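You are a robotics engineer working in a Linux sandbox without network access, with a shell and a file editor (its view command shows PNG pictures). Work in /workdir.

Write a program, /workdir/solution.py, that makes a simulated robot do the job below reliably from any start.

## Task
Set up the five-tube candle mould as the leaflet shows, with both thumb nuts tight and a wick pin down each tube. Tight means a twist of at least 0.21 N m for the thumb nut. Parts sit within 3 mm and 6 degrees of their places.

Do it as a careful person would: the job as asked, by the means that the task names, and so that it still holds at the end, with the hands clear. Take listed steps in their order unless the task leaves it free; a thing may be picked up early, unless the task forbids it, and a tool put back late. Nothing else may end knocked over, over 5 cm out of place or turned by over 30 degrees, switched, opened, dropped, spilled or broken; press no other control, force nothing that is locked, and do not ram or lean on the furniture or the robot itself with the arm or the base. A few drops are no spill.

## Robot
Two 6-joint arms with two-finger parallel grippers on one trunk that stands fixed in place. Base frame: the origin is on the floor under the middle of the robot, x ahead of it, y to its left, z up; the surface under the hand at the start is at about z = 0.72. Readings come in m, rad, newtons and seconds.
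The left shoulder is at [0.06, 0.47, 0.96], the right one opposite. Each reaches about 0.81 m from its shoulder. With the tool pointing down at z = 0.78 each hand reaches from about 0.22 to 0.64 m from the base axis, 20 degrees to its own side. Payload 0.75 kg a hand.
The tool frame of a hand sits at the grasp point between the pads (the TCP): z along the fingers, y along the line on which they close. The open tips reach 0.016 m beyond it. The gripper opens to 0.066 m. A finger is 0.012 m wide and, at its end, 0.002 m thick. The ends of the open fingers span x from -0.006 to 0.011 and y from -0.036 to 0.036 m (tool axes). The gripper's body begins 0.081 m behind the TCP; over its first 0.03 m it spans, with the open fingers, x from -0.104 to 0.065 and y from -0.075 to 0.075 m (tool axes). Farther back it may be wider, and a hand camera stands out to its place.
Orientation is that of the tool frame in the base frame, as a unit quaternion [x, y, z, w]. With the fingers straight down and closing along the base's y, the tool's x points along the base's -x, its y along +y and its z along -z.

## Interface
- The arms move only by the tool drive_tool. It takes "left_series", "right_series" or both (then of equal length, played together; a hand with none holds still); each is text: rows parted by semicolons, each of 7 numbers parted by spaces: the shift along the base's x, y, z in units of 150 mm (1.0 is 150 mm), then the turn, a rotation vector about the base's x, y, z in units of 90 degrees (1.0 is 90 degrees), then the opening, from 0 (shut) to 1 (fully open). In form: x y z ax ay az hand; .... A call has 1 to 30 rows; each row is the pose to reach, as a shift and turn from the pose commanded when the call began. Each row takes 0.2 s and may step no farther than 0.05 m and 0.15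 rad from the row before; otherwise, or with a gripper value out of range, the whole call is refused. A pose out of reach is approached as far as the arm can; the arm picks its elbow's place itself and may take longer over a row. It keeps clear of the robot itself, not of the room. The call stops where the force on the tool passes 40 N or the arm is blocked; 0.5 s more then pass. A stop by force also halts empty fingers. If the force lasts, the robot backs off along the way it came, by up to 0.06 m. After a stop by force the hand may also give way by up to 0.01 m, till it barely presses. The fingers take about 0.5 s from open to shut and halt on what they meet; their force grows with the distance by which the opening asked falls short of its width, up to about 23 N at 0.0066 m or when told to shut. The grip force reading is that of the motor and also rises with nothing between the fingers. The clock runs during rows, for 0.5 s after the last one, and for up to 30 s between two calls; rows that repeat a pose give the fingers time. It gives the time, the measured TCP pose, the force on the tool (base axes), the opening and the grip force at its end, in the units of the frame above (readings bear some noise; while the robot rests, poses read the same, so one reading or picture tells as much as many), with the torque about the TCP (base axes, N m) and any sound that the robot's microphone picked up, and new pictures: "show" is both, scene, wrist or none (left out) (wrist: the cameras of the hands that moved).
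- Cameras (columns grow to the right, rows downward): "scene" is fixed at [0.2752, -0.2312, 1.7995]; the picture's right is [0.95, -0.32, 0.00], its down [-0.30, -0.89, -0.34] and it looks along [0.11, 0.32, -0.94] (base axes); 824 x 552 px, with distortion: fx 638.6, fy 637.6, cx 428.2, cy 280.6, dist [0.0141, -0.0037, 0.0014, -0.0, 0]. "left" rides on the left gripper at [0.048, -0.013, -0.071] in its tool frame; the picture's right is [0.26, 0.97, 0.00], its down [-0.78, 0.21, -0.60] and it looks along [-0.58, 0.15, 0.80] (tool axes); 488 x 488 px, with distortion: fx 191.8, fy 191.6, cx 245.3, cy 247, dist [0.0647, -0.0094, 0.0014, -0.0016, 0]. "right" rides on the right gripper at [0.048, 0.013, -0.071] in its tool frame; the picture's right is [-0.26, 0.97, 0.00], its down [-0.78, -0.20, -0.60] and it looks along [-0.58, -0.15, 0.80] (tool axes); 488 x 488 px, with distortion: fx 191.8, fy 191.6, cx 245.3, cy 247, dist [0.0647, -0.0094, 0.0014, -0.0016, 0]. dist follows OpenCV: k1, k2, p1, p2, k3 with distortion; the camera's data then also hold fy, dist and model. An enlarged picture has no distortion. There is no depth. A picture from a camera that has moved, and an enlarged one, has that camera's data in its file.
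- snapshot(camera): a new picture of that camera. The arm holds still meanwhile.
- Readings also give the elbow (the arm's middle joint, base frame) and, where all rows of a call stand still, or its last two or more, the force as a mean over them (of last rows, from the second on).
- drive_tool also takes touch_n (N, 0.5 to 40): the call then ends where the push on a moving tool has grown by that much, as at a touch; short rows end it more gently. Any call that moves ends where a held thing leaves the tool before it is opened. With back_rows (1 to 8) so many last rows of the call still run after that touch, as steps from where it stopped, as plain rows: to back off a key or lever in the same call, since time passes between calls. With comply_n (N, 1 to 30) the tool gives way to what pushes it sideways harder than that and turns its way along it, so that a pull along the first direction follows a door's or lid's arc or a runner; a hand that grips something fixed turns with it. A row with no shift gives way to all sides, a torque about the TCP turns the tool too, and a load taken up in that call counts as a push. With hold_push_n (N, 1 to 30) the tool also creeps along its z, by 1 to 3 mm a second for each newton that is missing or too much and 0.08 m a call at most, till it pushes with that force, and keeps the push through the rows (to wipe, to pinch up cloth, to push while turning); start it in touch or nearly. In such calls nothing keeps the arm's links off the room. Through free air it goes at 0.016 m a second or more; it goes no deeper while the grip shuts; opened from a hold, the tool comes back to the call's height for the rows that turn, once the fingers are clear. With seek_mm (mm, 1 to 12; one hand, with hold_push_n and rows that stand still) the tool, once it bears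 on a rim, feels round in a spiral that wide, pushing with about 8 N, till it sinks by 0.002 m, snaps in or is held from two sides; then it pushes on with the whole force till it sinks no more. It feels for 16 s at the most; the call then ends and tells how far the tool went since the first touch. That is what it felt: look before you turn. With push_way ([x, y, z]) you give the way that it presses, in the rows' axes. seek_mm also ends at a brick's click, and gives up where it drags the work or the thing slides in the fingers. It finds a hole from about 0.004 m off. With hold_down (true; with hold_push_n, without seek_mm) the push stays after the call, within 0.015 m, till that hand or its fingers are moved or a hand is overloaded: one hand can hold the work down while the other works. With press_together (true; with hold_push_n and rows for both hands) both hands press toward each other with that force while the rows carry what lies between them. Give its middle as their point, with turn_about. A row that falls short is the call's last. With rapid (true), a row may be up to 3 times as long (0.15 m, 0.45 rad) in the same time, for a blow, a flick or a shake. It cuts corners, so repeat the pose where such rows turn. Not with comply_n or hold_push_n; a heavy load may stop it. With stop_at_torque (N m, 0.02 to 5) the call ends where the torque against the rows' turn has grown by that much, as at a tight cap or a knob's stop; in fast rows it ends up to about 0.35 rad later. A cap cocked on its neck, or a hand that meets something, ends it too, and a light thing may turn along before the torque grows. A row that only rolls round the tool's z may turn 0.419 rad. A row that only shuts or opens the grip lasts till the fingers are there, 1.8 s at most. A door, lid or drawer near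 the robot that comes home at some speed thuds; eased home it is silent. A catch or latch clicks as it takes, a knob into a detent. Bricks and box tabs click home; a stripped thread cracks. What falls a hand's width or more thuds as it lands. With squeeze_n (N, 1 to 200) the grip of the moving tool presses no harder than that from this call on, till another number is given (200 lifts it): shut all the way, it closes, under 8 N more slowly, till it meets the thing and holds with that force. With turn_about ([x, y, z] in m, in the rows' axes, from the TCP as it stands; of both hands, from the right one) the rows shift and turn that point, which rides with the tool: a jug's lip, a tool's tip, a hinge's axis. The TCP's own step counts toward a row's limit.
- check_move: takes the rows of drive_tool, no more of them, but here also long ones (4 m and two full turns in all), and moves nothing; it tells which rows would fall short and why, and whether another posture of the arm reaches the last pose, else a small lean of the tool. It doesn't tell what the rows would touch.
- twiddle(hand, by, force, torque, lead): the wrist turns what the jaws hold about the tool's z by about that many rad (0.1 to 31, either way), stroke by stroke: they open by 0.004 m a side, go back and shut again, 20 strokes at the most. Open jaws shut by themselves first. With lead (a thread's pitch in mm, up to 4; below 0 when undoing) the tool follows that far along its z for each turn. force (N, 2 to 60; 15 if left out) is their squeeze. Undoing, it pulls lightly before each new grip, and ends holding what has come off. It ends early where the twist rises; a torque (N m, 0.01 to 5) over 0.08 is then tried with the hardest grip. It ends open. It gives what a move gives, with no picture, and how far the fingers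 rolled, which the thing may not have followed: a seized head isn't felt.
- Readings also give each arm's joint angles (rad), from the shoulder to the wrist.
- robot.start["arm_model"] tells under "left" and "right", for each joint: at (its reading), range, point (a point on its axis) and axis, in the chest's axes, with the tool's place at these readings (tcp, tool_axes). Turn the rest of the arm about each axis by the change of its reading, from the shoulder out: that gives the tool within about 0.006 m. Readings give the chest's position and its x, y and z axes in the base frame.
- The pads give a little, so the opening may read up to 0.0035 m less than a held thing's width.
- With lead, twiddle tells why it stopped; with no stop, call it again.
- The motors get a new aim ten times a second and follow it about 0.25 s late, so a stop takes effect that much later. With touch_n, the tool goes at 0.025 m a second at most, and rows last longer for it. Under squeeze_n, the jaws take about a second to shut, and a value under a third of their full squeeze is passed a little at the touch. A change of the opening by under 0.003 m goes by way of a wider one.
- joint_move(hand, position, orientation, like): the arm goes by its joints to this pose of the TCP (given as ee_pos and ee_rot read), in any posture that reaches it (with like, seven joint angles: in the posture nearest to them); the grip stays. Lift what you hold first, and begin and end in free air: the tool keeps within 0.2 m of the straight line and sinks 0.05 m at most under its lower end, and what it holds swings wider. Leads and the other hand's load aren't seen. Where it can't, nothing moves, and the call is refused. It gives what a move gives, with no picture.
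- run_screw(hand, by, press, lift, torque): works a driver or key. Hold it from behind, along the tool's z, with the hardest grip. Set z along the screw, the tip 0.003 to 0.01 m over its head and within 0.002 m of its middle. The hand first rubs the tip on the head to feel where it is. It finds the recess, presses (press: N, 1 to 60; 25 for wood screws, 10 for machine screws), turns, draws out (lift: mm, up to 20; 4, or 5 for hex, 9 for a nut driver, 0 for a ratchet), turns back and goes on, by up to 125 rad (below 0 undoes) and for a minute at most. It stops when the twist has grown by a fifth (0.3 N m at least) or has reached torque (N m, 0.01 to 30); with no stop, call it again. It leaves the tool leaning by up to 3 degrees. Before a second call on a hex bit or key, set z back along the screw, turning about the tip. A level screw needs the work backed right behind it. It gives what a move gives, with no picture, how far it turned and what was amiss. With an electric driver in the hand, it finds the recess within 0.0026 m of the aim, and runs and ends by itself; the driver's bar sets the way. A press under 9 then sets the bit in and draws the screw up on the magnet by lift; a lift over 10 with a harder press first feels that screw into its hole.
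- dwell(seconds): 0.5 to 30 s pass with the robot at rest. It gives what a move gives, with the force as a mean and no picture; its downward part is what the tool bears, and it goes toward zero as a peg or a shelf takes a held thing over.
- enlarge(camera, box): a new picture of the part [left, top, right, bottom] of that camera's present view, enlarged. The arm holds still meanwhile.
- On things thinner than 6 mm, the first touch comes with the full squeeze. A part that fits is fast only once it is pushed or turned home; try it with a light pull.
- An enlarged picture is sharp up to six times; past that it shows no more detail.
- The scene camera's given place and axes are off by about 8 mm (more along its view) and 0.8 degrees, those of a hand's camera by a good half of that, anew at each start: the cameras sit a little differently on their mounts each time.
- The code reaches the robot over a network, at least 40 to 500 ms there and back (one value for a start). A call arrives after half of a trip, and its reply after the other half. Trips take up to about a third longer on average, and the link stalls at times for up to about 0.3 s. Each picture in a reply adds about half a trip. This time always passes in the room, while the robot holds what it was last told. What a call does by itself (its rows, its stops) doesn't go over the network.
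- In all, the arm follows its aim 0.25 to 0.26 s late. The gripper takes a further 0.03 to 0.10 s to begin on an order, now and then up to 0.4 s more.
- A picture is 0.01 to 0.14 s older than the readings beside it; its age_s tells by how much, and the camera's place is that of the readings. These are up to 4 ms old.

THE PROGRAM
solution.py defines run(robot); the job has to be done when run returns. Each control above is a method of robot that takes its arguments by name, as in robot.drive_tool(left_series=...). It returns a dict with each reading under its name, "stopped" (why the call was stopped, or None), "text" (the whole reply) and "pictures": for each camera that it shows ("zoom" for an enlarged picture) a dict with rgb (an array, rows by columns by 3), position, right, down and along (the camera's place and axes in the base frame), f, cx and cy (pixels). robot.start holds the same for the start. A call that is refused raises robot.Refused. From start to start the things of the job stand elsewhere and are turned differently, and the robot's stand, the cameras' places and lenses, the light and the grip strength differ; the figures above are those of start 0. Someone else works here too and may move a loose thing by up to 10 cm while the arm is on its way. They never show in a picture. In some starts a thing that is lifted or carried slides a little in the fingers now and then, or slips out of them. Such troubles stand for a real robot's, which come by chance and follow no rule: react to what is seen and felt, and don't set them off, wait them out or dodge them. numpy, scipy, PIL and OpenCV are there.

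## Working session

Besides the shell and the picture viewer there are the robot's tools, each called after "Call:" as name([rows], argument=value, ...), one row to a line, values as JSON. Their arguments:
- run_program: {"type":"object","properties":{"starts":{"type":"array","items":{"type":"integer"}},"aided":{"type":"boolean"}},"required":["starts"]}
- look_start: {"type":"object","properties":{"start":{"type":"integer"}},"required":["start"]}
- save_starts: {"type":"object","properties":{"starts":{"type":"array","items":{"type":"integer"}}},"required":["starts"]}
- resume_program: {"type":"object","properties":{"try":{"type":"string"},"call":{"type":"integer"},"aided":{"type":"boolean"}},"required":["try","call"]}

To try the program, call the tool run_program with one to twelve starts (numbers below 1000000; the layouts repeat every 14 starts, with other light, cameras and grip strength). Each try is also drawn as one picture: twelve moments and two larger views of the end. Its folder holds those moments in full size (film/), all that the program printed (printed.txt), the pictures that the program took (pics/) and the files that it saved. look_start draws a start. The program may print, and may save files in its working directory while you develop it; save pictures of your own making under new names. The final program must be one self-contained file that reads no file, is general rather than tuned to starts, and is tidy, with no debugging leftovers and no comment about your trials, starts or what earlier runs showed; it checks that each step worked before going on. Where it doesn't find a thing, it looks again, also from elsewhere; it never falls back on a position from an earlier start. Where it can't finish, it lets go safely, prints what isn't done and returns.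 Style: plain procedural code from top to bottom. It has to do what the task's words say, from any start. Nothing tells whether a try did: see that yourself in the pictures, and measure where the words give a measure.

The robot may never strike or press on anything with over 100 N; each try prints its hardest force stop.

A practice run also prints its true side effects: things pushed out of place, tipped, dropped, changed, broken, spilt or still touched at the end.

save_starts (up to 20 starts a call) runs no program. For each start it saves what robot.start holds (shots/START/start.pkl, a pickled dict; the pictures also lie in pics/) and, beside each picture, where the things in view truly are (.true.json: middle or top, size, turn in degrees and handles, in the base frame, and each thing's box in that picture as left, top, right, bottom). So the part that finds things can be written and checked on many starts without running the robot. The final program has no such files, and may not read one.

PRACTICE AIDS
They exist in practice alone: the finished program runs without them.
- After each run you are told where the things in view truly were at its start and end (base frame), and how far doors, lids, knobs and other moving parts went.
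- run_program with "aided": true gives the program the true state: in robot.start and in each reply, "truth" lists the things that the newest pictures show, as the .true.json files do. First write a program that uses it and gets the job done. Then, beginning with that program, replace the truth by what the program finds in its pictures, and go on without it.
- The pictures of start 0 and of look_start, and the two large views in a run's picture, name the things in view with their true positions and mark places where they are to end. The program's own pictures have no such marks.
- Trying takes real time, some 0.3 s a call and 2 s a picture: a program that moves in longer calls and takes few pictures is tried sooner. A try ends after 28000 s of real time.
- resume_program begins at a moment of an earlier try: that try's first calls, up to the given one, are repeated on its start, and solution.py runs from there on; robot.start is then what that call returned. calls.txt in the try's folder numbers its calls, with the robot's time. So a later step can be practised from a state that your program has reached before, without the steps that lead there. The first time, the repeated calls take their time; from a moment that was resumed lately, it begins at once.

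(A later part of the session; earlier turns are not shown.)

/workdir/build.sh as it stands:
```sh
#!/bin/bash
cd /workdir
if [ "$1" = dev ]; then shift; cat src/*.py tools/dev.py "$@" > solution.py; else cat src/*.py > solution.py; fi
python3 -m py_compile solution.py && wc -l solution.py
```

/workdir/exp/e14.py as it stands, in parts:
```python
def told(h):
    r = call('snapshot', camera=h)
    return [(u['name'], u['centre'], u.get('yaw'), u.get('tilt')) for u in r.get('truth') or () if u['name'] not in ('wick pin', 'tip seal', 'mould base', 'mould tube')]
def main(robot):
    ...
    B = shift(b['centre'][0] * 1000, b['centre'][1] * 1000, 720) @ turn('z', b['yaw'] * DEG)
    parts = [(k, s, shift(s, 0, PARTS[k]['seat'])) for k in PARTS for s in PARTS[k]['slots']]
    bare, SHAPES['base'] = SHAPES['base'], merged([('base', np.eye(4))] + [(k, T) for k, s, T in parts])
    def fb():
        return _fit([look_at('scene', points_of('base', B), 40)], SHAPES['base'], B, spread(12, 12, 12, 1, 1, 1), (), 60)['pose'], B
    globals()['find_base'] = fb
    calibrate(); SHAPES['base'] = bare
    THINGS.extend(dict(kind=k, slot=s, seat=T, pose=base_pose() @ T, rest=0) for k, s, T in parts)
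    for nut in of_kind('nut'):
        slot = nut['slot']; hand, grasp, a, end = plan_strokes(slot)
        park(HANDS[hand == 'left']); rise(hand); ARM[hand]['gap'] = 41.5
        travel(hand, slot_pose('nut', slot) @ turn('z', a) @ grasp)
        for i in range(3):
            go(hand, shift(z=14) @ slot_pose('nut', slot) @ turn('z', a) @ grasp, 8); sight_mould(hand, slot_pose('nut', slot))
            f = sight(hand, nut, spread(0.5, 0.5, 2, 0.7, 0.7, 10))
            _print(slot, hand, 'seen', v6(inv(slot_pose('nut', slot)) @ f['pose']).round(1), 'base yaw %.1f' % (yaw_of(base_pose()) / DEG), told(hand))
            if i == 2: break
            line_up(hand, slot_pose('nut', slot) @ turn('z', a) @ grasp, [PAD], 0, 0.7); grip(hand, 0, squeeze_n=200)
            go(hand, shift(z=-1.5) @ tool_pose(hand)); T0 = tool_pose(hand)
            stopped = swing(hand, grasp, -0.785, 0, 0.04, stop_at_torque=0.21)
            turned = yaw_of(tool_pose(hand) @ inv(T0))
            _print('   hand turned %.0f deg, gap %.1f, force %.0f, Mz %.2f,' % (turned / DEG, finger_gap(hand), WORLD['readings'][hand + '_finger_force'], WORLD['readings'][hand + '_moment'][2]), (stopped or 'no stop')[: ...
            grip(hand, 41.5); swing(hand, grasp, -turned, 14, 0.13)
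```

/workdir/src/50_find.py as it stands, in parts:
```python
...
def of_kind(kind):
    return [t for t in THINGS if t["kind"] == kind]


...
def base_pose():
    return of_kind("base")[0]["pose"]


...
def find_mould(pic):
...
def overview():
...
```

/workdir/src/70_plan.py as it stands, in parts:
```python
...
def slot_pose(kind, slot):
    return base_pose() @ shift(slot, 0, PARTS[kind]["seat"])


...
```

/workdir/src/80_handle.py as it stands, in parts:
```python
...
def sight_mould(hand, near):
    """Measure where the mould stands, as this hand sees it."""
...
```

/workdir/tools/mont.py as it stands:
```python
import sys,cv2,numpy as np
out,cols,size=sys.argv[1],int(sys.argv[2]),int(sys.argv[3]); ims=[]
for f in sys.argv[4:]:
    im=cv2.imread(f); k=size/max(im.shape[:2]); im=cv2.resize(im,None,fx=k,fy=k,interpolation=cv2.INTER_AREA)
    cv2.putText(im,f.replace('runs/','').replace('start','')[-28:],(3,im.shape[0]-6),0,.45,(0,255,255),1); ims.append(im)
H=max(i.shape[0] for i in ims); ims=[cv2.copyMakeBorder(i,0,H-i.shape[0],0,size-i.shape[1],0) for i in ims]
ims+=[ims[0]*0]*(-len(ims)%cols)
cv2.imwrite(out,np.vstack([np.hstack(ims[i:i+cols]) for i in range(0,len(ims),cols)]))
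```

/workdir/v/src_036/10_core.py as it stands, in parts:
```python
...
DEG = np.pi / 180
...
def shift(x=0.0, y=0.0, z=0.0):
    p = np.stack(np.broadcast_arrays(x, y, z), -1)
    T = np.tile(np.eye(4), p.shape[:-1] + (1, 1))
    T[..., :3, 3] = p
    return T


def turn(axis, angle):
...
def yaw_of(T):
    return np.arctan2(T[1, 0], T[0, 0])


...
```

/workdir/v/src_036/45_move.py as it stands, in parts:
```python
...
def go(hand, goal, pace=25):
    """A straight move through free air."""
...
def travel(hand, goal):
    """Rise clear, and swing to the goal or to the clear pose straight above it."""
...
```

Call:
resume_program(try="036_start126", call=1597, aided=true)

```text
start 126: the program ran to its end; ended at 2854 s after 93 calls; force stops 0; side effects: none; picture: runs/039_start126/film.png
truly, at the start (base frame, m): mould base middle [0.51, 0.097, 0.794], turned -89.0 degrees; tip seal middle [0.51, 0.387, 0.735], turned 94.0 degrees; mould tube middle [0.714, 0.343, 0.76], turned -38.0 degrees; wick pin middle [0.524, -0.13, 0.785], turned -73.0 degrees; tip seal middle [0.25, 0.338, 0.735], turned 48.0 degrees; mould tube middle [0.699, 0.148, 0.76], turned 11.0 degrees; wick pin middle [0.539, -0.178, 0.785], turned -73.0 degrees; tip seal middle [0.521, 0.505, 0.735], turned -43.0 degrees; mould tube middle [0.383, 0.104, 0.76], turned 86.0 degrees; wick pin middle [0.554, -0.226, 0.785], turned -73.0 degrees; tip seal middle [0.696, 0.512, 0.735], turned 121.0 degrees; mould tube middle [0.421, 0.162, 0.76], turned -114.0 degrees; wick pin middle [0.579, -0.139, 0.785], turned -73.0 degrees; tip seal middle [0.315, 0.288, 0.735], turned -57.0 degrees; mould tube middle [0.392, 0.255, 0.76], turned 150.0 degrees; wick pin middle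 [0.594, -0.187, 0.785], turned -73.0 degrees
truly, at the end (base frame, m): mould base middle [0.517, 0.096, 0.794], turned -84.0 degrees; tip seal middle [0.517, 0.096, 0.745], turned 64.0 degrees; mould tube middle [0.51, 0.176, 0.788], turned -111.0 degrees; wick pin middle [0.509, 0.175, 0.81], turned 6.0 degrees; tip seal middle [0.521, 0.057, 0.745], turned -173.0 degrees; mould tube middle [0.521, 0.057, 0.788], turned 45.0 degrees; wick pin middle [0.517, 0.096, 0.81], turned -31.0 degrees; tip seal middle [0.513, 0.136, 0.745], turned -88.0 degrees; mould tube middle [0.525, 0.017, 0.788], turned 80.0 degrees; wick pin middle [0.525, 0.017, 0.81], turned -48.0 degrees; tip seal middle [0.509, 0.176, 0.745], turned -163.0 degrees; mould tube middle [0.517, 0.096, 0.788], turned -139.0 degrees; wick pin middle [0.513, 0.136, 0.81], turned -13.0 degrees; tip seal middle [0.525, 0.017, 0.745], turned 158.0 degrees; mould tube middle [0.513, 0.136, 0.788], turned 144.0 degrees; wick pin middle [0.521, 0.056, 0.81], turned -60.0 degrees
-120 left seen [-0.2  0.   0.   0.2 -0.3  2.3] base yaw -89.2 [('pouring trough', [0.507, 0.096, 0.834], -88.0, 0)]
   hand turned -5 deg, gap 25.0, force 33, Mz -0.35, stopped in row 4 (left hand): the torque grew by the amount asked; the
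-120 left seen [-0.3  0.1  0.1  0.1 -0.4  2.5] base yaw -89.2 [('pouring trough', [0.507, 0.096, 0.834], -88.0, 0)]
   hand turned -5 deg, gap 25.0, force 33, Mz -0.28, stopped in row 4 (left hand): the torque grew by the amount asked; the
-120 left seen [-0.2  0.1  0.9  0.3 -0.3  3.9] base yaw -89.2 [('pouring trough', [0.507, 0.096, 0.834], -88.0, 0)]
120 right seen [ 0.1  0.5  1.7  0.1  0.4 -8.4] base yaw -89.3 [('pouring trough', [0.507, 0.096, 0.834], -88.0, 0)]
   hand turned -45 deg, gap 0.0, force 26, Mz -0.04, stopped in row 22 (right hand): the held thing left the tool; the comm
); sight_mould(hand, slot_pose('nut', slot))
                                                                              ~~~~~~~~~~~^^^^^^^^^^^^^^^^^^^^^^^^^^^^^^
  File "solution.py", line 2270, in g
    try: r = f(*a, **k)
             ~^^^^^^^^^
  File "solution.py", line 1630, in sight_mould
    raise Trouble("the mould is not where it was")
<run_path>.Trouble: the mould is not where it was

real 180 cpu 39 sim 2852
```

```bash
cd /workdir; python3 - <<'E'
s=open('exp/e14.py').read()
s=s.replace("for nut in of_kind('nut'):","for nut in of_kind('nut')[1:]:")
s=s.replace("""        for i in range(3):
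            go(hand, shift(z=14) @ slot_pose('nut', slot) @ turn('z', a) @ grasp, 8); sight_mould(hand, slot_pose('nut', slot))
""","""        a0 = a
        for i in range(5):
            try:
                go(hand, shift(z=14) @ slot_pose('nut', slot) @ turn('z', a0) @ grasp, 8); sight_mould(hand, slot_pose('nut', slot))
            except Trouble:
                find_mould(overview()); travel(hand, slot_pose('nut', slot) @ turn('z', a0) @ grasp)
                go(hand, shift(z=14) @ slot_pose('nut', slot) @ turn('z', a0) @ grasp, 8); sight_mould(hand, slot_pose('nut', slot))
""")
s=s.replace(", told(hand))",")").replace("if i == 2: break","if i == 4: break\n            a = a0 - (a0 - yaw_of(inv(base_pose()) @ f['pose'])) % (30 * DEG) - (i % 2) * 30 * DEG")
s=s.replace("-0.785, 0, 0.04","-0.3, 0, 0.02")
open('exp/e14.py','w').write(s)
E
./build.sh dev exp/e14.py
```

```text
2371 solution.py
```

Call:
resume_program(try="036_start126", call=1597, aided=true)

```text
start 126: the program ran to its end; ended at 2808 s after 62 calls; force stops 0; side effects: none; picture: runs/040_start126/film.png
truly, at the start (base frame, m): mould base middle [0.51, 0.097, 0.794], turned -89.0 degrees; tip seal middle [0.51, 0.387, 0.735], turned 94.0 degrees; mould tube middle [0.714, 0.343, 0.76], turned -38.0 degrees; wick pin middle [0.524, -0.13, 0.785], turned -73.0 degrees; tip seal middle [0.25, 0.338, 0.735], turned 48.0 degrees; mould tube middle [0.699, 0.148, 0.76], turned 11.0 degrees; wick pin middle [0.539, -0.178, 0.785], turned -73.0 degrees; tip seal middle [0.521, 0.505, 0.735], turned -43.0 degrees; mould tube middle [0.383, 0.104, 0.76], turned 86.0 degrees; wick pin middle [0.554, -0.226, 0.785], turned -73.0 degrees; tip seal middle [0.696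, 0.512, 0.735], turned 121.0 degrees; mould tube middle [0.421, 0.162, 0.76], turned -114.0 degrees; wick pin middle [0.579, -0.139, 0.785], turned -73.0 degrees; tip seal middle [0.315, 0.288, 0.735], turned -57.0 degrees; mould tube middle [0.392, 0.255, 0.76], turned 150.0 degrees; wick pin middle [0.594, -0.187, 0.785], turned -73.0 degrees
truly, at the end (base frame, m): mould base middle [0.508, 0.096, 0.794], turned -88.0 degrees; tip seal middle [0.508, 0.095, 0.745], turned 60.0 degrees; mould tube middle [0.506, 0.176, 0.788], turned -115.0 degrees; wick pin middle [0.505, 0.175, 0.81], turned 1.0 degrees; tip seal middle [0.509, 0.056, 0.745], turned -177.0 degrees; mould tube middle [0.509, 0.056, 0.788], turned 41.0 degrees; wick pin middle [0.508, 0.095, 0.81], turned -35.0 degrees; tip seal middle [0.507, 0.135, 0.745], turned -92.0 degrees; mould tube middle [0.51, 0.016, 0.788], turned 76.0 degrees; wick pin middle [0.509, 0.016, 0.81], turned -52.0 degrees; tip seal middle [0.506, 0.175, 0.745], turned -167.0 degrees; mould tube middle [0.508, 0.095, 0.788], turned -144.0 degrees; wick pin middle [0.506, 0.135, 0.81], turned -18.0 degrees; tip seal middle [0.51, 0.016, 0.745], turned 154.0 degrees; mould tube middle [0.507, 0.135, 0.788], turned 140.0 degrees; wick pin middle [0.509, 0.056, 0.81], turned -62.0 degrees
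; sight_mould(hand, slot_pose('nut', slot))
                                                                               ~~~~~~~~~~~^^^^^^^^^^^^^^^^^^^^^^^^^^^^^^
  File "solution.py", line 2270, in g
    try: r = f(*a, **k)
             ~^^^^^^^^^
  File "solution.py", line 1630, in sight_mould
    raise Trouble("the mould is not where it was")
<run_path>.Trouble: the mould is not where it was

real 116 cpu 40 sim 2806
```

```bash
cd /workdir; for r in 039 040; do grep "fit f\|CAL" runs/${r}_start126/log.txt | cut -c1-110 | tail -16; done; ls runs/040_start126/f*.jpg | tail -3 | xargs python3 tools/mont.py /tmp/m.png 3 500
```

```text
  32 2745.4     fit f017 score 0.53 n 313 d [ 0.1  0.7  2.4 -0.1 -0.3 -0. ]
  34 2751.5     fit f018 score 0.57 n 1140 d [ 1.2  0.3 -0.4  0.2 -0.1 -0.1]
  36 2757.7     fit f019 score 0.56 n 1559 d [ 1.   2.3 -0.1  0.5 -0.   0.1]
  38 2766.3     fit f020 score 0.56 n 1326 d [ 0.1  1.7  0.8  0.6  0.2 -0.2]
  40 2774.6     fit f021 score 0.57 n 1285 d [15.4  6.   6.9  0.8 -0.8  1. ]
  44 2787.3     fit f022 score 0.53 n 288 d [-1.  -0.7  0.3 -0.1  0.1 -0.1]
  45 2787.3   fit f023 score 0.53 n 104 d [-0.2  0.   0.   0.2 -0.3  2.3]
  55 2798.7     fit f024 score 0.52 n 281 d [ 0.2 -0.4 -0.1 -0.1  0.   0. ]
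  56 2798.7   fit f025 score 0.55 n 104 d [-0.3  0.1  0.1  0.1 -0.4  2.5]
  67 2811.3     fit f026 score 0.52 n 280 d [-0.  -0.1  0.1 -0.   0.1  0. ]
  68 2811.3   fit f027 score 0.52 n 104 d [-0.2  0.1  0.9  0.3 -0.3  3.9]
  75 2829.6     fit f028 score 0.47 n 577 d [ 1.5  1.2  0.   0.2 -0.2 -0.1]
  76 2829.6   fit f029 score 0.56 n 106 d [ 0.1  0.5  1.7  0.1  0.4 -8.4]
  89 2852.2     fit f030 score 0.20 n 575 d [ 0.1  0.6 -0.1 -0.1  0.1  0.4]
  89 2852.2 CAL left [ 2.49  0.46 -0.58 -5.21 -2.71  2.32] [ 3.15  0.27  5.98 -0.04 -0.35  0.06]
  89 2852.2 CAL right [-0.66 -0.3  -0.04  0.77 -0.27 -2.62] [5.92 5.76 5.8  0.19 0.17 0.3 ]
  19 2704.9     fit f010 score 0.48 n 653 d [-2.2 -2.2 -0.1 -0.3  0.5 -0. ]
  23 2722.6     fit f011 score 0.48 n 994 d [  6.  -16.8   1.8   0.4   0.5  -4. ]
  24 2722.6     fit f012 score 0.80 n 95 d [ 9.4 -3.5 -2.3  0.1 -0.  -0.2]
  26 2732.0     fit f013 score 0.44 n 421 d [-41.2   4.3  17.5   0.9   0.9   0.1]
  27 2732.0     fit f014 score 0.75 n 100 d [ 0.1 -0.1 -0.  -0.  -0.1 -0.1]
  29 2740.4     fit f015 score 0.44 n 1017 d [-2.   6.9  0.2  1.6  0.6 -0.2]
  30 2740.4     fit f016 score 0.75 n 100 d [ 0.2  0.  -0.2  0.1 -0.2  0. ]
  32 2747.2     fit f017 score 0.47 n 1034 d [-3.9  0.3  1.4  0.4  1.1  0.5]
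  34 2755.1     fit f018 score 0.47 n 1198 d [ 1.5  3.8  0.3  0.2  0.3 -0.8]
  36 2761.3     fit f019 score 0.55 n 548 d [-38.   -1.1   0.6   0.2   0.    1.6]
  38 2768.7     fit f020 score 0.42 n 789 d [-0.6 -1.5  3.8 -0.4 -0.1  0. ]
  40 2777.1     fit f021 score 0.58 n 1283 d [-25.2   6.9   6.7   0.8  -0.8   1.2]
  43 2786.9     fit f022 score 0.34 n 727 d [-1.5  1.4  1.8 -0.1  0.  -0.1]
  58 2806.3     fit f023 score 0.35 n 728 d [-0.5  1.6  1.8 -0.1  0.  -0.2]
  58 2806.3 CAL left [ 2.61  0.43 -0.59 -5.2  -2.63  2.31] [ 3.03  0.42  5.91 -0.05 -0.36  0.08]
  58 2806.3 CAL right [-0.79 -0.76  0.51  1.04 -0.2  -2.78] [ 5.61  5.07  6.59 -0.02 -0.    0.24]
```

View /tmp/m.png

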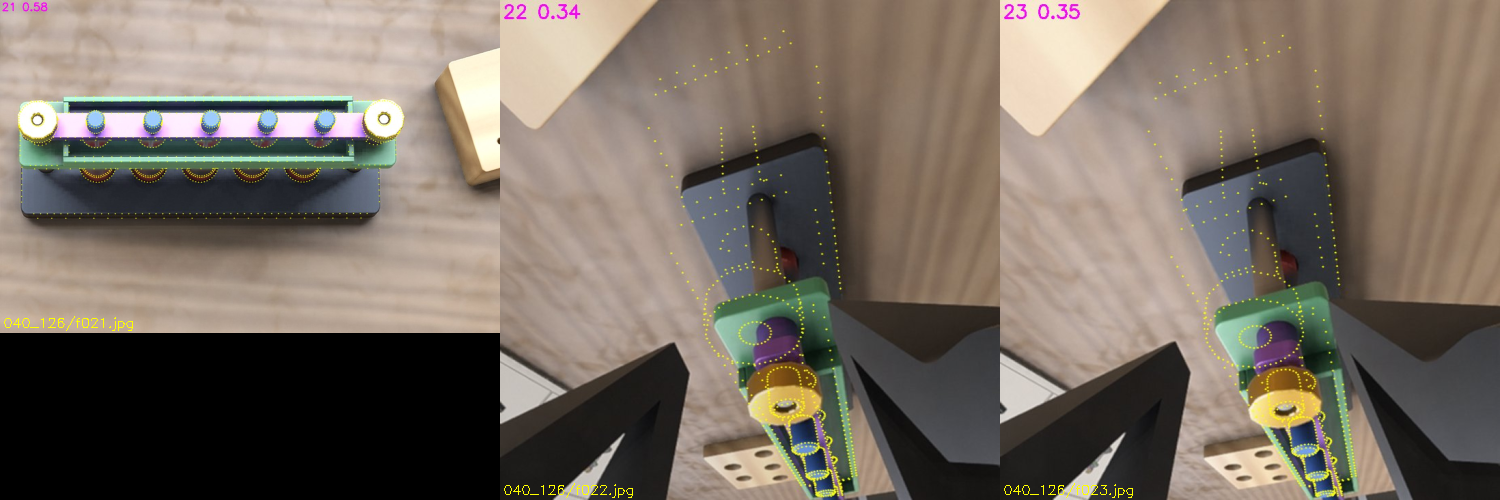

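```bash
cd /workdir && cat build.sh && cat exp/e14.py && cmp v/solution_036.py runs/036_start133/solution.py && echo same
```

```text
#!/bin/bash
cd /workdir
if [ "$1" = dev ]; then shift; cat src/*.py tools/dev.py "$@" > solution.py; else cat src/*.py > solution.py; fi
python3 -m py_compile solution.py && wc -l solution.py
def told(h):
    r = call('snapshot', camera=h)
    return [(u['name'], u['centre'], u.get('yaw'), u.get('tilt')) for u in r.get('truth') or () if u['name'] not in ('wick pin', 'tip seal', 'mould base', 'mould tube')]
def main(robot):
    S = {c: robot.snapshot(camera=c) for c in ('scene', 'left', 'right')}
    start = min((pickle.load(open('/workdir/shots/%d/start.pkl' % n, 'rb')) for n in (125, 126, 130, 132)),
                key=lambda s: norm(np.subtract(s['pictures']['scene']['position'], S['scene']['pictures']['scene']['position'])))
    for k in ('arm_model', 'chest position'): robot.start.setdefault(k, start[k])
    robot.start['pictures'] = {c: S[c]['pictures'][c] for c in S}
    set_up(robot)
    b = next(u for u in S['scene']['truth'] if u['name'] == 'mould base')
    B = shift(b['centre'][0] * 1000, b['centre'][1] * 1000, 720) @ turn('z', b['yaw'] * DEG)
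    parts = [(k, s, shift(s, 0, PARTS[k]['seat'])) for k in PARTS for s in PARTS[k]['slots']]
    bare, SHAPES['base'] = SHAPES['base'], merged([('base', np.eye(4))] + [(k, T) for k, s, T in parts])
    def fb():
        return _fit([look_at('scene', points_of('base', B), 40)], SHAPES['base'], B, spread(12, 12, 12, 1, 1, 1), (), 60)['pose'], B
    globals()['find_base'] = fb
    calibrate(); SHAPES['base'] = bare
    THINGS.extend(dict(kind=k, slot=s, seat=T, pose=base_pose() @ T, rest=0) for k, s, T in parts)
    for nut in of_kind('nut')[1:]:
        slot = nut['slot']; hand, grasp, a, end = plan_strokes(slot)
        park(HANDS[hand == 'left']); rise(hand); ARM[hand]['gap'] = 41.5
        travel(hand, slot_pose('nut', slot) @ turn('z', a) @ grasp)
        a0 = a
        for i in range(5):
            try:
                go(hand, shift(z=14) @ slot_pose('nut', slot) @ turn('z', a0) @ grasp, 8); sight_mould(hand, slot_pose('nut', slot))
            except Trouble:
                find_mould(overview()); travel(hand, slot_pose('nut', slot) @ turn('z', a0) @ grasp)
                go(hand, shift(z=14) @ slot_pose('nut', slot) @ turn('z', a0) @ grasp, 8); sight_mould(hand, slot_pose('nut', slot))
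            f = sight(hand, nut, spread(0.5, 0.5, 2, 0.7, 0.7, 10))
            _print(slot, hand, 'seen', v6(inv(slot_pose('nut', slot)) @ f['pose']).round(1), 'base yaw %.1f' % (yaw_of(base_pose()) / DEG))
            if i == 4: break
            a = a0 - (a0 - yaw_of(inv(base_pose()) @ f['pose'])) % (30 * DEG) - (i % 2) * 30 * DEG
            line_up(hand, slot_pose('nut', slot) @ turn('z', a) @ grasp, [PAD], 0, 0.7); grip(hand, 0, squeeze_n=200)
            go(hand, shift(z=-1.5) @ tool_pose(hand)); T0 = tool_pose(hand)
            stopped = swing(hand, grasp, -0.3, 0, 0.02, stop_at_torque=0.21)
            turned = yaw_of(tool_pose(hand) @ inv(T0))
            _print('   hand turned %.0f deg, gap %.1f, force %.0f, Mz %.2f,' % (turned / DEG, finger_gap(hand), WORLD['readings'][hand + '_finger_force'], WORLD['readings'][hand + '_moment'][2]), (stopped or 'no stop')[:70])
            grip(hand, 41.5); swing(hand, grasp, -turned, 14, 0.13)
same
```

```bash
cd /workdir && cp v/solution_036.py solution.py && wc -l solution.py && sed -n 1,420p solution.py
```

```text
2243 solution.py
"""Set up the five-tube candle mould: seals, tubes, trough, wick bar, thumb nuts, wick pins.

The program calibrates both arms and all cameras on the mould base, finds each part by fitting
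its edges to the pictures, and sets it in under the eye of the hand's camera.
Lengths are in mm, angles in rad, and poses are 4 x 4 matrices in the robot's base frame.
"""
from contextlib import suppress

import cv2
import numpy as np
from numpy.linalg import inv, norm
from scipy.ndimage import maximum_filter
from scipy.optimize import least_squares
from scipy.spatial import ConvexHull
from scipy.spatial.transform import Rotation

DEG = np.pi / 180
HANDS = ("left", "right")
SIDE = {"left": -1, "right": 1}
FULL_GAP, EMPTY_GAP = 66.0, 1.0
CLEAR_HEIGHT = 175.0
LEAFLET_X = 660.0        # the leaflet leans at the far side of the table, from here on
STAND_EDGE = (192, 846)  # x and z of the front edge of the robot's own stand, with a margin
UP = np.array([0.0, 0.0, 1.0])

WORLD = {}   # the robot, its last readings, the table height, the scene camera's correction
ARM = {}     # for each hand: link lengths, calibration, what it was last told, what it holds
THINGS = []  # what is on the table: dicts with kind, pose and, once set in, slot


class Trouble(Exception):
    """A step did not work."""


# ---------------------------------------------------------------- poses

def shift(x=0.0, y=0.0, z=0.0):
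    p = np.stack(np.broadcast_arrays(x, y, z), -1)
    T = np.tile(np.eye(4), p.shape[:-1] + (1, 1))
    T[..., :3, 3] = p
    return T


def turn(axis, angle):
    i, j = {"x": (1, 2), "y": (2, 0), "z": (0, 1)}[axis]
    T = np.tile(np.eye(4), np.shape(angle) + (1, 1))
    T[..., i, i] = T[..., j, j] = np.cos(angle)
    T[..., j, i] = np.sin(angle)
    T[..., i, j] = -np.sin(angle)
    return T


def to_pose(x):
    """Pose from a shift and a rotation vector."""
    T = shift(*x[:3])
    T[:3, :3] = Rotation.from_rotvec(x[3:6]).as_matrix()
    return T


def to_vector(T):
    return np.r_[T[:3, 3], Rotation.from_matrix(T[:3, :3]).as_rotvec()]


def apply(T, points):
    return np.asarray(points, float) @ T[:3, :3].T + T[:3, 3]


def adjoint(T):
    A = np.zeros((6, 6))
    A[:3, :3] = A[3:, 3:] = T[:3, :3]
    A[:3, 3:] = np.cross(T[:3, 3], T[:3, :3].T).T
    return A


def spread(x, y, z, about_x, about_y, about_z, frame=np.eye(4)):
    """Covariance of a pose from deviations in mm and degrees, taken in a frame given in the part's own."""
    A = adjoint(frame) * [x, y, z, about_x * DEG, about_y * DEG, about_z * DEG]
    return A @ A.T


def yaw_of(T):
    return np.arctan2(T[1, 0], T[0, 0])


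def lean_of(T):
    return np.arccos(np.clip(T[2, 2], -1, 1))


def upright(T):
    return shift(*T[:3, 3]) @ turn("z", yaw_of(T))


# ---------------------------------------------------------------- kinematics

DOWN = turn("y", np.pi)
LINK_TO_TOOL = turn("y", np.pi / 2)
JOINT_LOW = np.array([-0.9, -0.9, 0.42, -1.6, 0.1, -2.95])
JOINT_HIGH = np.array([1.8, 1.21, 2.6, 1.6, 2.1, 2.95])


def links(hand, q):
    """Poses of the elbow, the wrist and the tool for joint angles q[..., 6]."""
    arm, s = ARM[hand], SIDE[hand]
    q = np.moveaxis(np.asarray(q, float), -1, 0)
    elbow = shift(*arm["shoulder"]) @ turn("z", s * q[0]) @ turn("y", q[1] + arm["crook"]) @ shift(z=arm["upper"])
    wrist = elbow @ turn("y", q[2] - arm["crook"] - np.pi / 2) @ shift(x=arm["fore"])
    tool = wrist @ turn("x", s * q[3]) @ turn("y", q[4]) @ turn("x", s * q[5]) @ shift(x=arm["hand"]) @ LINK_TO_TOOL
    return elbow, wrist, tool


def forward(hand, q):
    return links(hand, q)[2]


def inverse(hand, T):
    """Joint angles, elbow up, for tool poses T[..., 4, 4]."""
    arm, s = ARM[hand], SIDE[hand]
    a, b = arm["upper"], arm["fore"]
    w = T[..., :3, 3] - T[..., :3, 2] * arm["hand"] - arm["shoulder"]
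    d = np.clip(norm(w, axis=-1), 50, a + b - 1e-6)
    azimuth = np.arctan2(w[..., 1], w[..., 0])
    rise = np.arctan2(w[..., 2], norm(w[..., :2], axis=-1))
    q1 = np.pi / 2 - rise - np.arccos((a * a + d * d - b * b) / (2 * a * d)) - arm["crook"]
    q2 = np.pi - np.arccos((a * a + b * b - d * d) / (2 * a * b)) + arm["crook"]
    M = turn("y", np.pi / 2 - q1 - q2) @ turn("z", -azimuth) @ T @ LINK_TO_TOOL.T
    return np.stack([s * azimuth, q1, q2, s * np.arctan2(M[..., 1, 0], -M[..., 2, 0]),
                     np.arccos(np.clip(M[..., 0, 0], -1, 1)), s * np.arctan2(M[..., 0, 1], M[..., 0, 2])], -1)


def joint_room(hand, q):
    """How far true joint angles stay inside their range; negative where they leave it."""
    read = q - ARM[hand]["offset"]
    return np.minimum(read - JOINT_LOW, JOINT_HIGH - read).min(-1)


def jacobian(hand, q):
    """Motion of the tool, in its own axes, for a turn of each joint."""
    D = inv(forward(hand, q)) @ forward(hand, q + 1e-5 * np.eye(6))
    return np.array([D[:, 0, 3], D[:, 1, 3], D[:, 2, 3], D[:, 2, 1], D[:, 0, 2], D[:, 1, 0]]) / 1e-5


# ---------------------------------------------------------------- shapes of the parts
# A shape has edges (rows of point and direction), round walls, whose outline depends on the
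# viewpoint, and convex solids that hide what lies behind them. Its origin is under its middle.

SOCKETS = (-80, -40, 0, 40, 80)
POSTS = (-120, 120)


def ring(x, z, r, n, y=0.0):
    a = (np.arange(n) + 0.5) * 2 * np.pi / n
    return np.c_[x + r * np.cos(a), y + r * np.sin(a), np.full(n, z), -np.sin(a), np.cos(a), np.zeros(n)]


def segment(a, b, n):
    a, d = np.array(a, float), np.subtract(b, a)
    return np.c_[a + np.outer((np.arange(n) + 0.5) / n, d), np.tile(d / norm(d), (n, 1))]


def rectangle(x, y, z, corner, n_long, n_short):
    return np.vstack([segment((corner - x, s * y, z), (x - corner, s * y, z), n_long) for s in (1, -1)]
                     + [segment((s * x, corner - y, z), (s * x, y - corner, z), n_short) for s in (1, -1)])


def dodecagon(z, r):
    corners = [(r * np.cos(a), r * np.sin(a), z) for a in (np.arange(13) + 0.5) * np.pi / 6]
    return np.vstack([segment(a, b, 4) for a, b in zip(corners, corners[1:])])


def hull(points):
    return np.unique(ConvexHull(points).equations.round(5), axis=0)


def slab(x0, x1, y0, y1, z0, z1, corner=0.0):
    return hull([(x + sx * a, y + sy * b, z) for x, sx in ((x0, 1), (x1, -1)) for y, sy in ((y0, 1), (y1, -1))
                 for z in (z0, z1) for a, b in ((corner, 0), (0, corner))])


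def cone(x, z0, z1, r0, r1):
    return hull([(x + r * np.cos(a), r * np.sin(a), z) for z, r in ((z0, r0), (z1, r1))
                 for a in np.arange(16) * np.pi / 8])


def shape(edges, walls, solids, **more):
    return dict(more, edges=np.vstack(edges), walls=[(x, 0, *rest) for x, *rest in walls], solids=solids)


def merged(parts):
    """One shape from pairs of an upright part's kind and pose."""
    form = {"edges": np.zeros((0, 6)), "walls": [], "solids": []}
    for kind, T in parts:
        edges, (dx, dy, dz) = SHAPES[kind]["edges"], T[:3, 3]
        form["edges"] = np.vstack([form["edges"], np.c_[apply(T, edges[:, :3]), edges[:, 3:] @ T[:3, :3].T]])
        form["walls"] += [(x + dx, y + dy, z0 + dz, z1 + dz, r, n) for x, y, z0, z1, r, n in SHAPES[kind]["walls"]]
        form["solids"] += [planes @ inv(T) for planes in SHAPES[kind]["solids"]]
    return form


SHAPES = {
    "base": shape(
        [ring(x, 17.05, 14.38, 40) for x in SOCKETS] + [ring(x, 102.65, 7.42, 20) for x in POSTS]
        + [ring(x, 148, 3.0, 16) for x in POSTS]
        + [rectangle(139.44, 39.44, 17.15, 7, 50, 14), rectangle(140, 40, 2.3, 7, 24, 8)],
        [(x, 19, 101, 7.35, 14) for x in POSTS] + [(x, 105, 146, 3.8, 14) for x in POSTS],
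        [slab(-139.4, 139.4, -39.4, 39.4, 0, 17, 4)] + [cone(x, 5, 102.6, 7.3, 7.3) for x in POSTS]
        + [cone(x, 50, 147, 3.75, 3.75) for x in POSTS]),
    "seal": shape(
        [ring(0, 30, 7.96, 24), ring(0, 30, 8.6, 24), ring(0, 17.95, 13, 48), ring(0, 0.95, 13, 48)],
        [(0, 2, 17, 13, 8), (0, 20, 25, 9.8, 4)],
        [cone(0, 0, 17.9, 13, 13), cone(0, 5, 25, 9.8, 9.8), cone(0, 25, 30, 9.8, 8.6)]),
    "tube": shape(
        [ring(0, 80, 10.68, 40), ring(0, 80, 11.63, 40), ring(0, 0.4, 12, 40)],
        [(0, 2, 78, 11.95, 24)],
        [cone(0, 0, 79.8, 11.9, 11.9)],
        bore=(ring(0, 0.2, 10.55, 40), 80, 10.2)),
    "trough": shape(
        [ring(x, 10, 10.68, 32) for x in SOCKETS] + [ring(x, 10, 4.2, 24) for x in POSTS]
        + [rectangle(134.8, 24, 0.7, 6, 30, 8), rectangle(101.7, 23.75, 21.8, 4, 30, 8), rectangle(99, 20.25, 21.9, 1, 30, 8)]
        + [segment((s * 134.6, -18, 10), (s * 134.6, 18, 10), 10) for s in (1, -1)]
        + [segment((s * 106, t * 23.65, 10), (s * 129, t * 23.65, 10), 6) for s in (1, -1) for t in (1, -1)],
        [],
        [slab(-134.6, 134.6, -23.6, 23.6, 0, 10, 3), slab(-101.7, 101.7, 20.3, 23.7, 1, 21.8),
         slab(-101.7, 101.7, -23.7, -20.3, 1, 21.8), slab(99, 101.7, -22, 22, 1, 21.8), slab(-101.7, -99, -22, 22, 1, 21.8)]),
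    "bar": shape(
        [ring(x, 22, 4.42, 24) for x in SOCKETS] + [ring(x, 22, 4.2, 24) for x in POSTS]
        + [ring(x, 0.3, 8.95, 20) for x in POSTS] + [ring(x, 0, 4.2, 16) for x in POSTS]
        + [ring(x, 14, 2.2, 12) for x in SOCKETS] + [rectangle(131.6, 8.76, 22, 4, 50, 5), rectangle(132, 9, 14.9, 4, 24, 2)],
        [(x, 1, 13, 8.95, 4) for x in POSTS],
        [slab(-131.7, 131.7, -8.7, 8.7, 14, 22, 2)] + [cone(x, 0, 15, 8.9, 8.9) for x in POSTS]),
    "nut": shape(
        [ring(0, 14, 4.4, 24), dodecagon(14, 13.6), dodecagon(4.3, 14), ring(0, 0, 4.4, 16), ring(0, 0, 7, 24)],
        [(0, 5, 13, 13.8, 4)],
        [cone(0, 4, 14, 13.4, 13.4), cone(0, 0, 5, 7, 7)]),
    "pin": shape(
        [ring(0, 123, 5.2, 16), ring(0, 121.8, 6.4, 24), ring(0, 107.3, 6.3, 24), ring(0, 1, 1.35, 40)],
        [(0, 108, 121, 6.4, 8), (0, 24, 106, 1.4, 20), (0, 2, 24, 1.4, 14)],
        [cone(0, 106.8, 121.8, 6.25, 6.25), cone(0, 1, 108, 1.45, 1.45)]),
    "rack": shape(
        [ring(28 * i, 20, 13.4, 32, 28 * (-1) ** (i + 1)) for i in range(-2, 3)]
        + [rectangle(79.7, 54.7, 20, 4, 30, 20), rectangle(80, 55, 0.4, 4, 16, 10)],
        [],
        [slab(-79.7, 79.7, -54.7, 54.7, 0, 20, 2)]),
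    "block": shape(
        [ring(25 * i, 46, 2.6, 6, 25 * (-1) ** (i + 1)) for i in range(-2, 3)]
        + [rectangle(70, 45, 46, 4, 30, 20), rectangle(70, 45, 0.4, 4, 16, 10)],
        [],
        [slab(-70, 70, -45, 45, 0, 46, 2)]),
    "cup": shape(
        [ring(0, 35, 27.7, 48), ring(0, 35, 26.2, 48), ring(0, 0.5, 27.7, 48)],
        [(0, 2, 33, 27.7, 12)],
        [cone(0, 0, 35, 27.7, 27.7)]),
}


def box_corners(x0, x1, y, z0, z1):
    return [(x, s * y, z) for x in (x0, x1) for s in (1, -1) for z in (z0, z1)]


def hand_pieces(gap):
    """Corners of the convex pieces of a hand in its tool frame: four of the fingers, then the body."""
    pieces = []
    for s in (1, -1):
        tip = [(x, s * (gap / 2 + y), 16) for x in (-4, 9) for y in (0, 2.5)]
        waist = [(x, s * (gap / 2 + y), -32) for x in (-22, 20) for y in (2, 25)]
        root = [(x, s * (gap / 2 + y), z) for x in (-28, 28) for y in (3, 27) for z in (-45, -62)]
        pieces += [tip + waist, waist + root]
    return pieces + [box_corners(-23, 23, 75, -100, -70), box_corners(-36, 36, 75, -106, -96),
                     box_corners(44, 66, 26, -112, -70), box_corners(-104, -55, 23, -130, -81),
                     box_corners(-55, 44, 32, -200, -100)]


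def fingertips(gap):
    """The outline of the fingertips as their own camera sees it."""
    edges = []
    for s in (1, -1):
        outer, back, corner, heel, inner = ((x, s * (gap / 2 + y), z) for x, y, z in (
            (8.25, 1.75, 16), (13.4, 13.3, -10), (8.25, -0.1, 16), (-1.65, -0.1, 16), (-10.8, 2.45, -10)))
        edges += [segment(outer, back, 20), segment(corner, heel, 10), segment(heel, inner, 20)]
    return shape(edges, [], [])


# ---------------------------------------------------------------- fitting shapes to pictures
# A picture is a dict with rgb, f, centre, pose (of the camera) and screens (what of the robot is in view).

def project(pic, points):
    Q = apply(inv(pic["pose"]), points)
    return Q[..., :2] / np.maximum(Q[..., 2:], 1.0) * pic["f"] + pic["centre"]


def onto_plane(pic, pixels, z):
    pixels = np.asarray(pixels, float)
    rays = np.concatenate([(pixels - pic["centre"]) / pic["f"], np.ones_like(pixels[..., :1])], -1) @ pic["pose"][:3, :3].T
    eye = pic["pose"][:3, 3]
    return eye + rays * (z - eye[2]) / np.minimum(rays[..., 2:], -1e-3)


def in_frame(pic, pixels, margin=3):
    return ((pixels > margin) & (pixels < np.array(pic["rgb"].shape[1::-1]) - 1 - margin)).all(-1)


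def outline(form, eye):
    edges = [form["edges"]]
    for x, y, z0, z1, r, n in form["walls"]:
        d = eye[:2] - [x, y]
        for a in np.arctan2(d[1], d[0]) + np.array([1, -1]) * np.arccos(min(1, r / norm(d))):
            u, v = x + r * np.cos(a), y + r * np.sin(a)
            edges.append(segment((u, v, z0), (u, v, z1), n))
    return np.vstack(edges)


def hidden(points, eye, solids, margin):
    """Which points have a solid, grown by margin, between them and the eye."""
    out = np.zeros(len(points), bool)
    for planes in solids:
        a = points @ planes[:, :3].T + planes[:, 3] - margin
        b = planes[:, :3] @ eye + planes[:, 3] - margin
        t = a / np.where(a == b, 1e-9, a - b)
        out |= np.where(a > b, t, 0).max(1, initial=0) < np.where(a < b, t, 1).min(1, initial=1)
    return out


def through_bore(form, eye):
    """What the eye sees of the far end of a hollow shape."""
    edges, top, radius = form.get("bore", (np.zeros((0, 6)), 1, 0))
    return edges[norm(edges[:, :2] + (eye[:2] - edges[:, :2]) * top / max(eye[2], 1), axis=1) < radius]


def visible_edges(pic, form, T, others=()):
    eye = pic["pose"][:3, 3]
    local_eye = apply(inv(T), eye)
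    edges = outline(form, local_eye)
    edges = np.vstack([edges[~hidden(edges[:, :3], local_eye, form["solids"], -0.15)], through_bore(form, local_eye)])
    edges = edges[in_frame(pic, project(pic, apply(T, edges[:, :3])))]
    for pose, solids, margin in pic["screens"] + [(t["pose"], SHAPES[t["kind"]]["solids"], 0.6) for t in others]:
        edges = edges[~hidden(apply(inv(pose) @ T, edges[:, :3]), apply(inv(pose), eye), solids, margin)]
    if lean_of(T) > 1 and form["solids"]:  # seen edge-on, a ring's many points would outvote the rest
        cell = 2.5 * pic["f"] / norm(local_eye)
        edges = edges[np.unique(project(pic, apply(T, edges[:, :3])) // cell, axis=0, return_index=True)[1]]
    return edges


def edge_pixels(pic, edges, T):
    """Where the edge points fall in the picture, and the edges' normals there."""
    at = project(pic, apply(T, edges[:, :3]))
    along = project(pic, apply(T, edges[:, :3] + 0.01 * edges[:, 3:])) - at
    along /= norm(along, axis=1, keepdims=True) + 1e-12
    return at, np.c_[along[:, 1], -along[:, 0]]


def edge_jacobian(pic, edges, T, normals):
    """Motion of the edge points along the given picture directions for a change of the pose."""
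    M = inv(pic["pose"]) @ T
    Q = apply(M, edges[:, :3])
    normals = np.broadcast_to(normals, (len(Q), 2))
    g = (np.c_[normals, -(normals * Q[:, :2]).sum(1) / Q[:, 2]] * pic["f"] / Q[:, 2:]) @ M[:3, :3]
    return np.c_[g, np.cross(edges[:, :3], g)]


def edge_candidates(pic, at, normals, reach):
    """Offsets and strengths (0 to 1) of the colour steps along each normal."""
    if "smooth" not in pic:
        pic["smooth"] = cv2.GaussianBlur(pic["rgb"].astype("f4"), (0, 0), 0.6)
    s = np.arange(-reach - 1, reach + 1.01, 0.5)
    line = at[:, None] + s[None, :, None] * normals[:, None]
    aside = np.c_[-normals[:, 1], normals[:, 0]][:, None]
    colour = sum(cv2.remap(pic["smooth"], (line + k * aside).astype("f4"), None, cv2.INTER_LINEAR,
                           borderMode=cv2.BORDER_REPLICATE) for k in (-1.5, 0, 1.5)) / 3
    slope = norm(colour[:, 2:] - colour[:, :-2], axis=2)
    before, here, after = slope[:, :-2], slope[:, 1:-1], slope[:, 2:]
    peak = (here > before) & (here >= after) & (here > 4)
    offset = s[2:-2] + np.where(peak, 0.25 * (before - after) / np.minimum(before - 2 * here + after, -1e-6), 0)
    return offset, np.where(peak, here / (here + 12), 0)


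def refine(pics, form, T, prior, cov, others=(), widths=(3, 2, 1.3, 0.9)):
    """Pull a pose onto the nearest edges. Gives the pose, its score (0 to 1) and what the pictures tell of it."""
    seen = [(pic, visible_edges(pic, form, T, others)) for pic in pics]
    seen = [(pic, edges) for pic, edges in seen if len(edges)]
    count = sum(len(edges) for _, edges in seen)
    if count < 12:
        return {"pose": T, "score": 0.0, "count": count, "info": np.zeros((6, 6))}
    stiffness = inv(cov)
    pic, edges = seen[0]
    shape_doubt = 0.13 * pic["f"] / np.median(norm(apply(inv(pic["pose"]) @ T, edges[:, :3]), axis=1))
    for width in np.hypot(widths, shape_doubt):
        rows = []
        for pic, edges in seen:
            at, normals = edge_pixels(pic, edges, T)
            rows.append(edge_candidates(pic, at, normals, np.ceil(2.5 * width)) + (edge_jacobian(pic, edges, T, normals),))
        offset, strength, J = (np.vstack(column) for column in zip(*rows))
        x, away = np.zeros(6), to_vector(inv(prior) @ T)
        for _ in range(5):
            match = strength * np.exp(-0.5 * ((offset - (J @ x)[:, None]) / width) ** 2)
            best = (np.arange(count), match.argmax(1))
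            weighted = J.T * match[best] / (2 * width) ** 2
            x = np.linalg.solve(weighted @ J + stiffness, weighted @ offset[best] - stiffness @ away)
        T = T @ to_pose(x)
    return {"pose": T, "score": match[best].mean(), "count": count, "info": weighted @ J}


def edge_directions(rgb, blur):
    """For each pixel the doubled angle of its edge as a vector, short where the edge is faint."""
    smooth = cv2.GaussianBlur(rgb.astype("f4"), (0, 0), 0.8)
    gx, gy = cv2.Sobel(smooth, -1, 1, 0) / 8, cv2.Sobel(smooth, -1, 0, 1) / 8
    field = np.dstack([(gx * gx - gy * gy).sum(2), 2 * (gx * gy).sum(2)])
    return cv2.GaussianBlur(field / (norm(field, axis=2, keepdims=True) + 50), (0, 0), blur)


def fit(pics, form, prior, cov, others=(), draws=24):
    """Search the poses that cov allows about the prior in the first picture, and refine the best in all."""
    pic = pics[0]
    edges = visible_edges(pic, form, prior, others)
    expected = len(edges)
    if expected < 12:
        return refine(pics, form, prior, prior, cov, others)
    edges = edges[::1 + expected // 200]
    slide = np.array([edge_jacobian(pic, edges, prior, axis).mean(0) for axis in np.eye(2)])
    slide_cov = slide @ cov @ slide.T
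    gain = cov @ slide.T @ inv(slide_cov)
    reach = np.clip(3.5 * np.sqrt(np.diag(slide_cov)) // 3, 1, 30)
```

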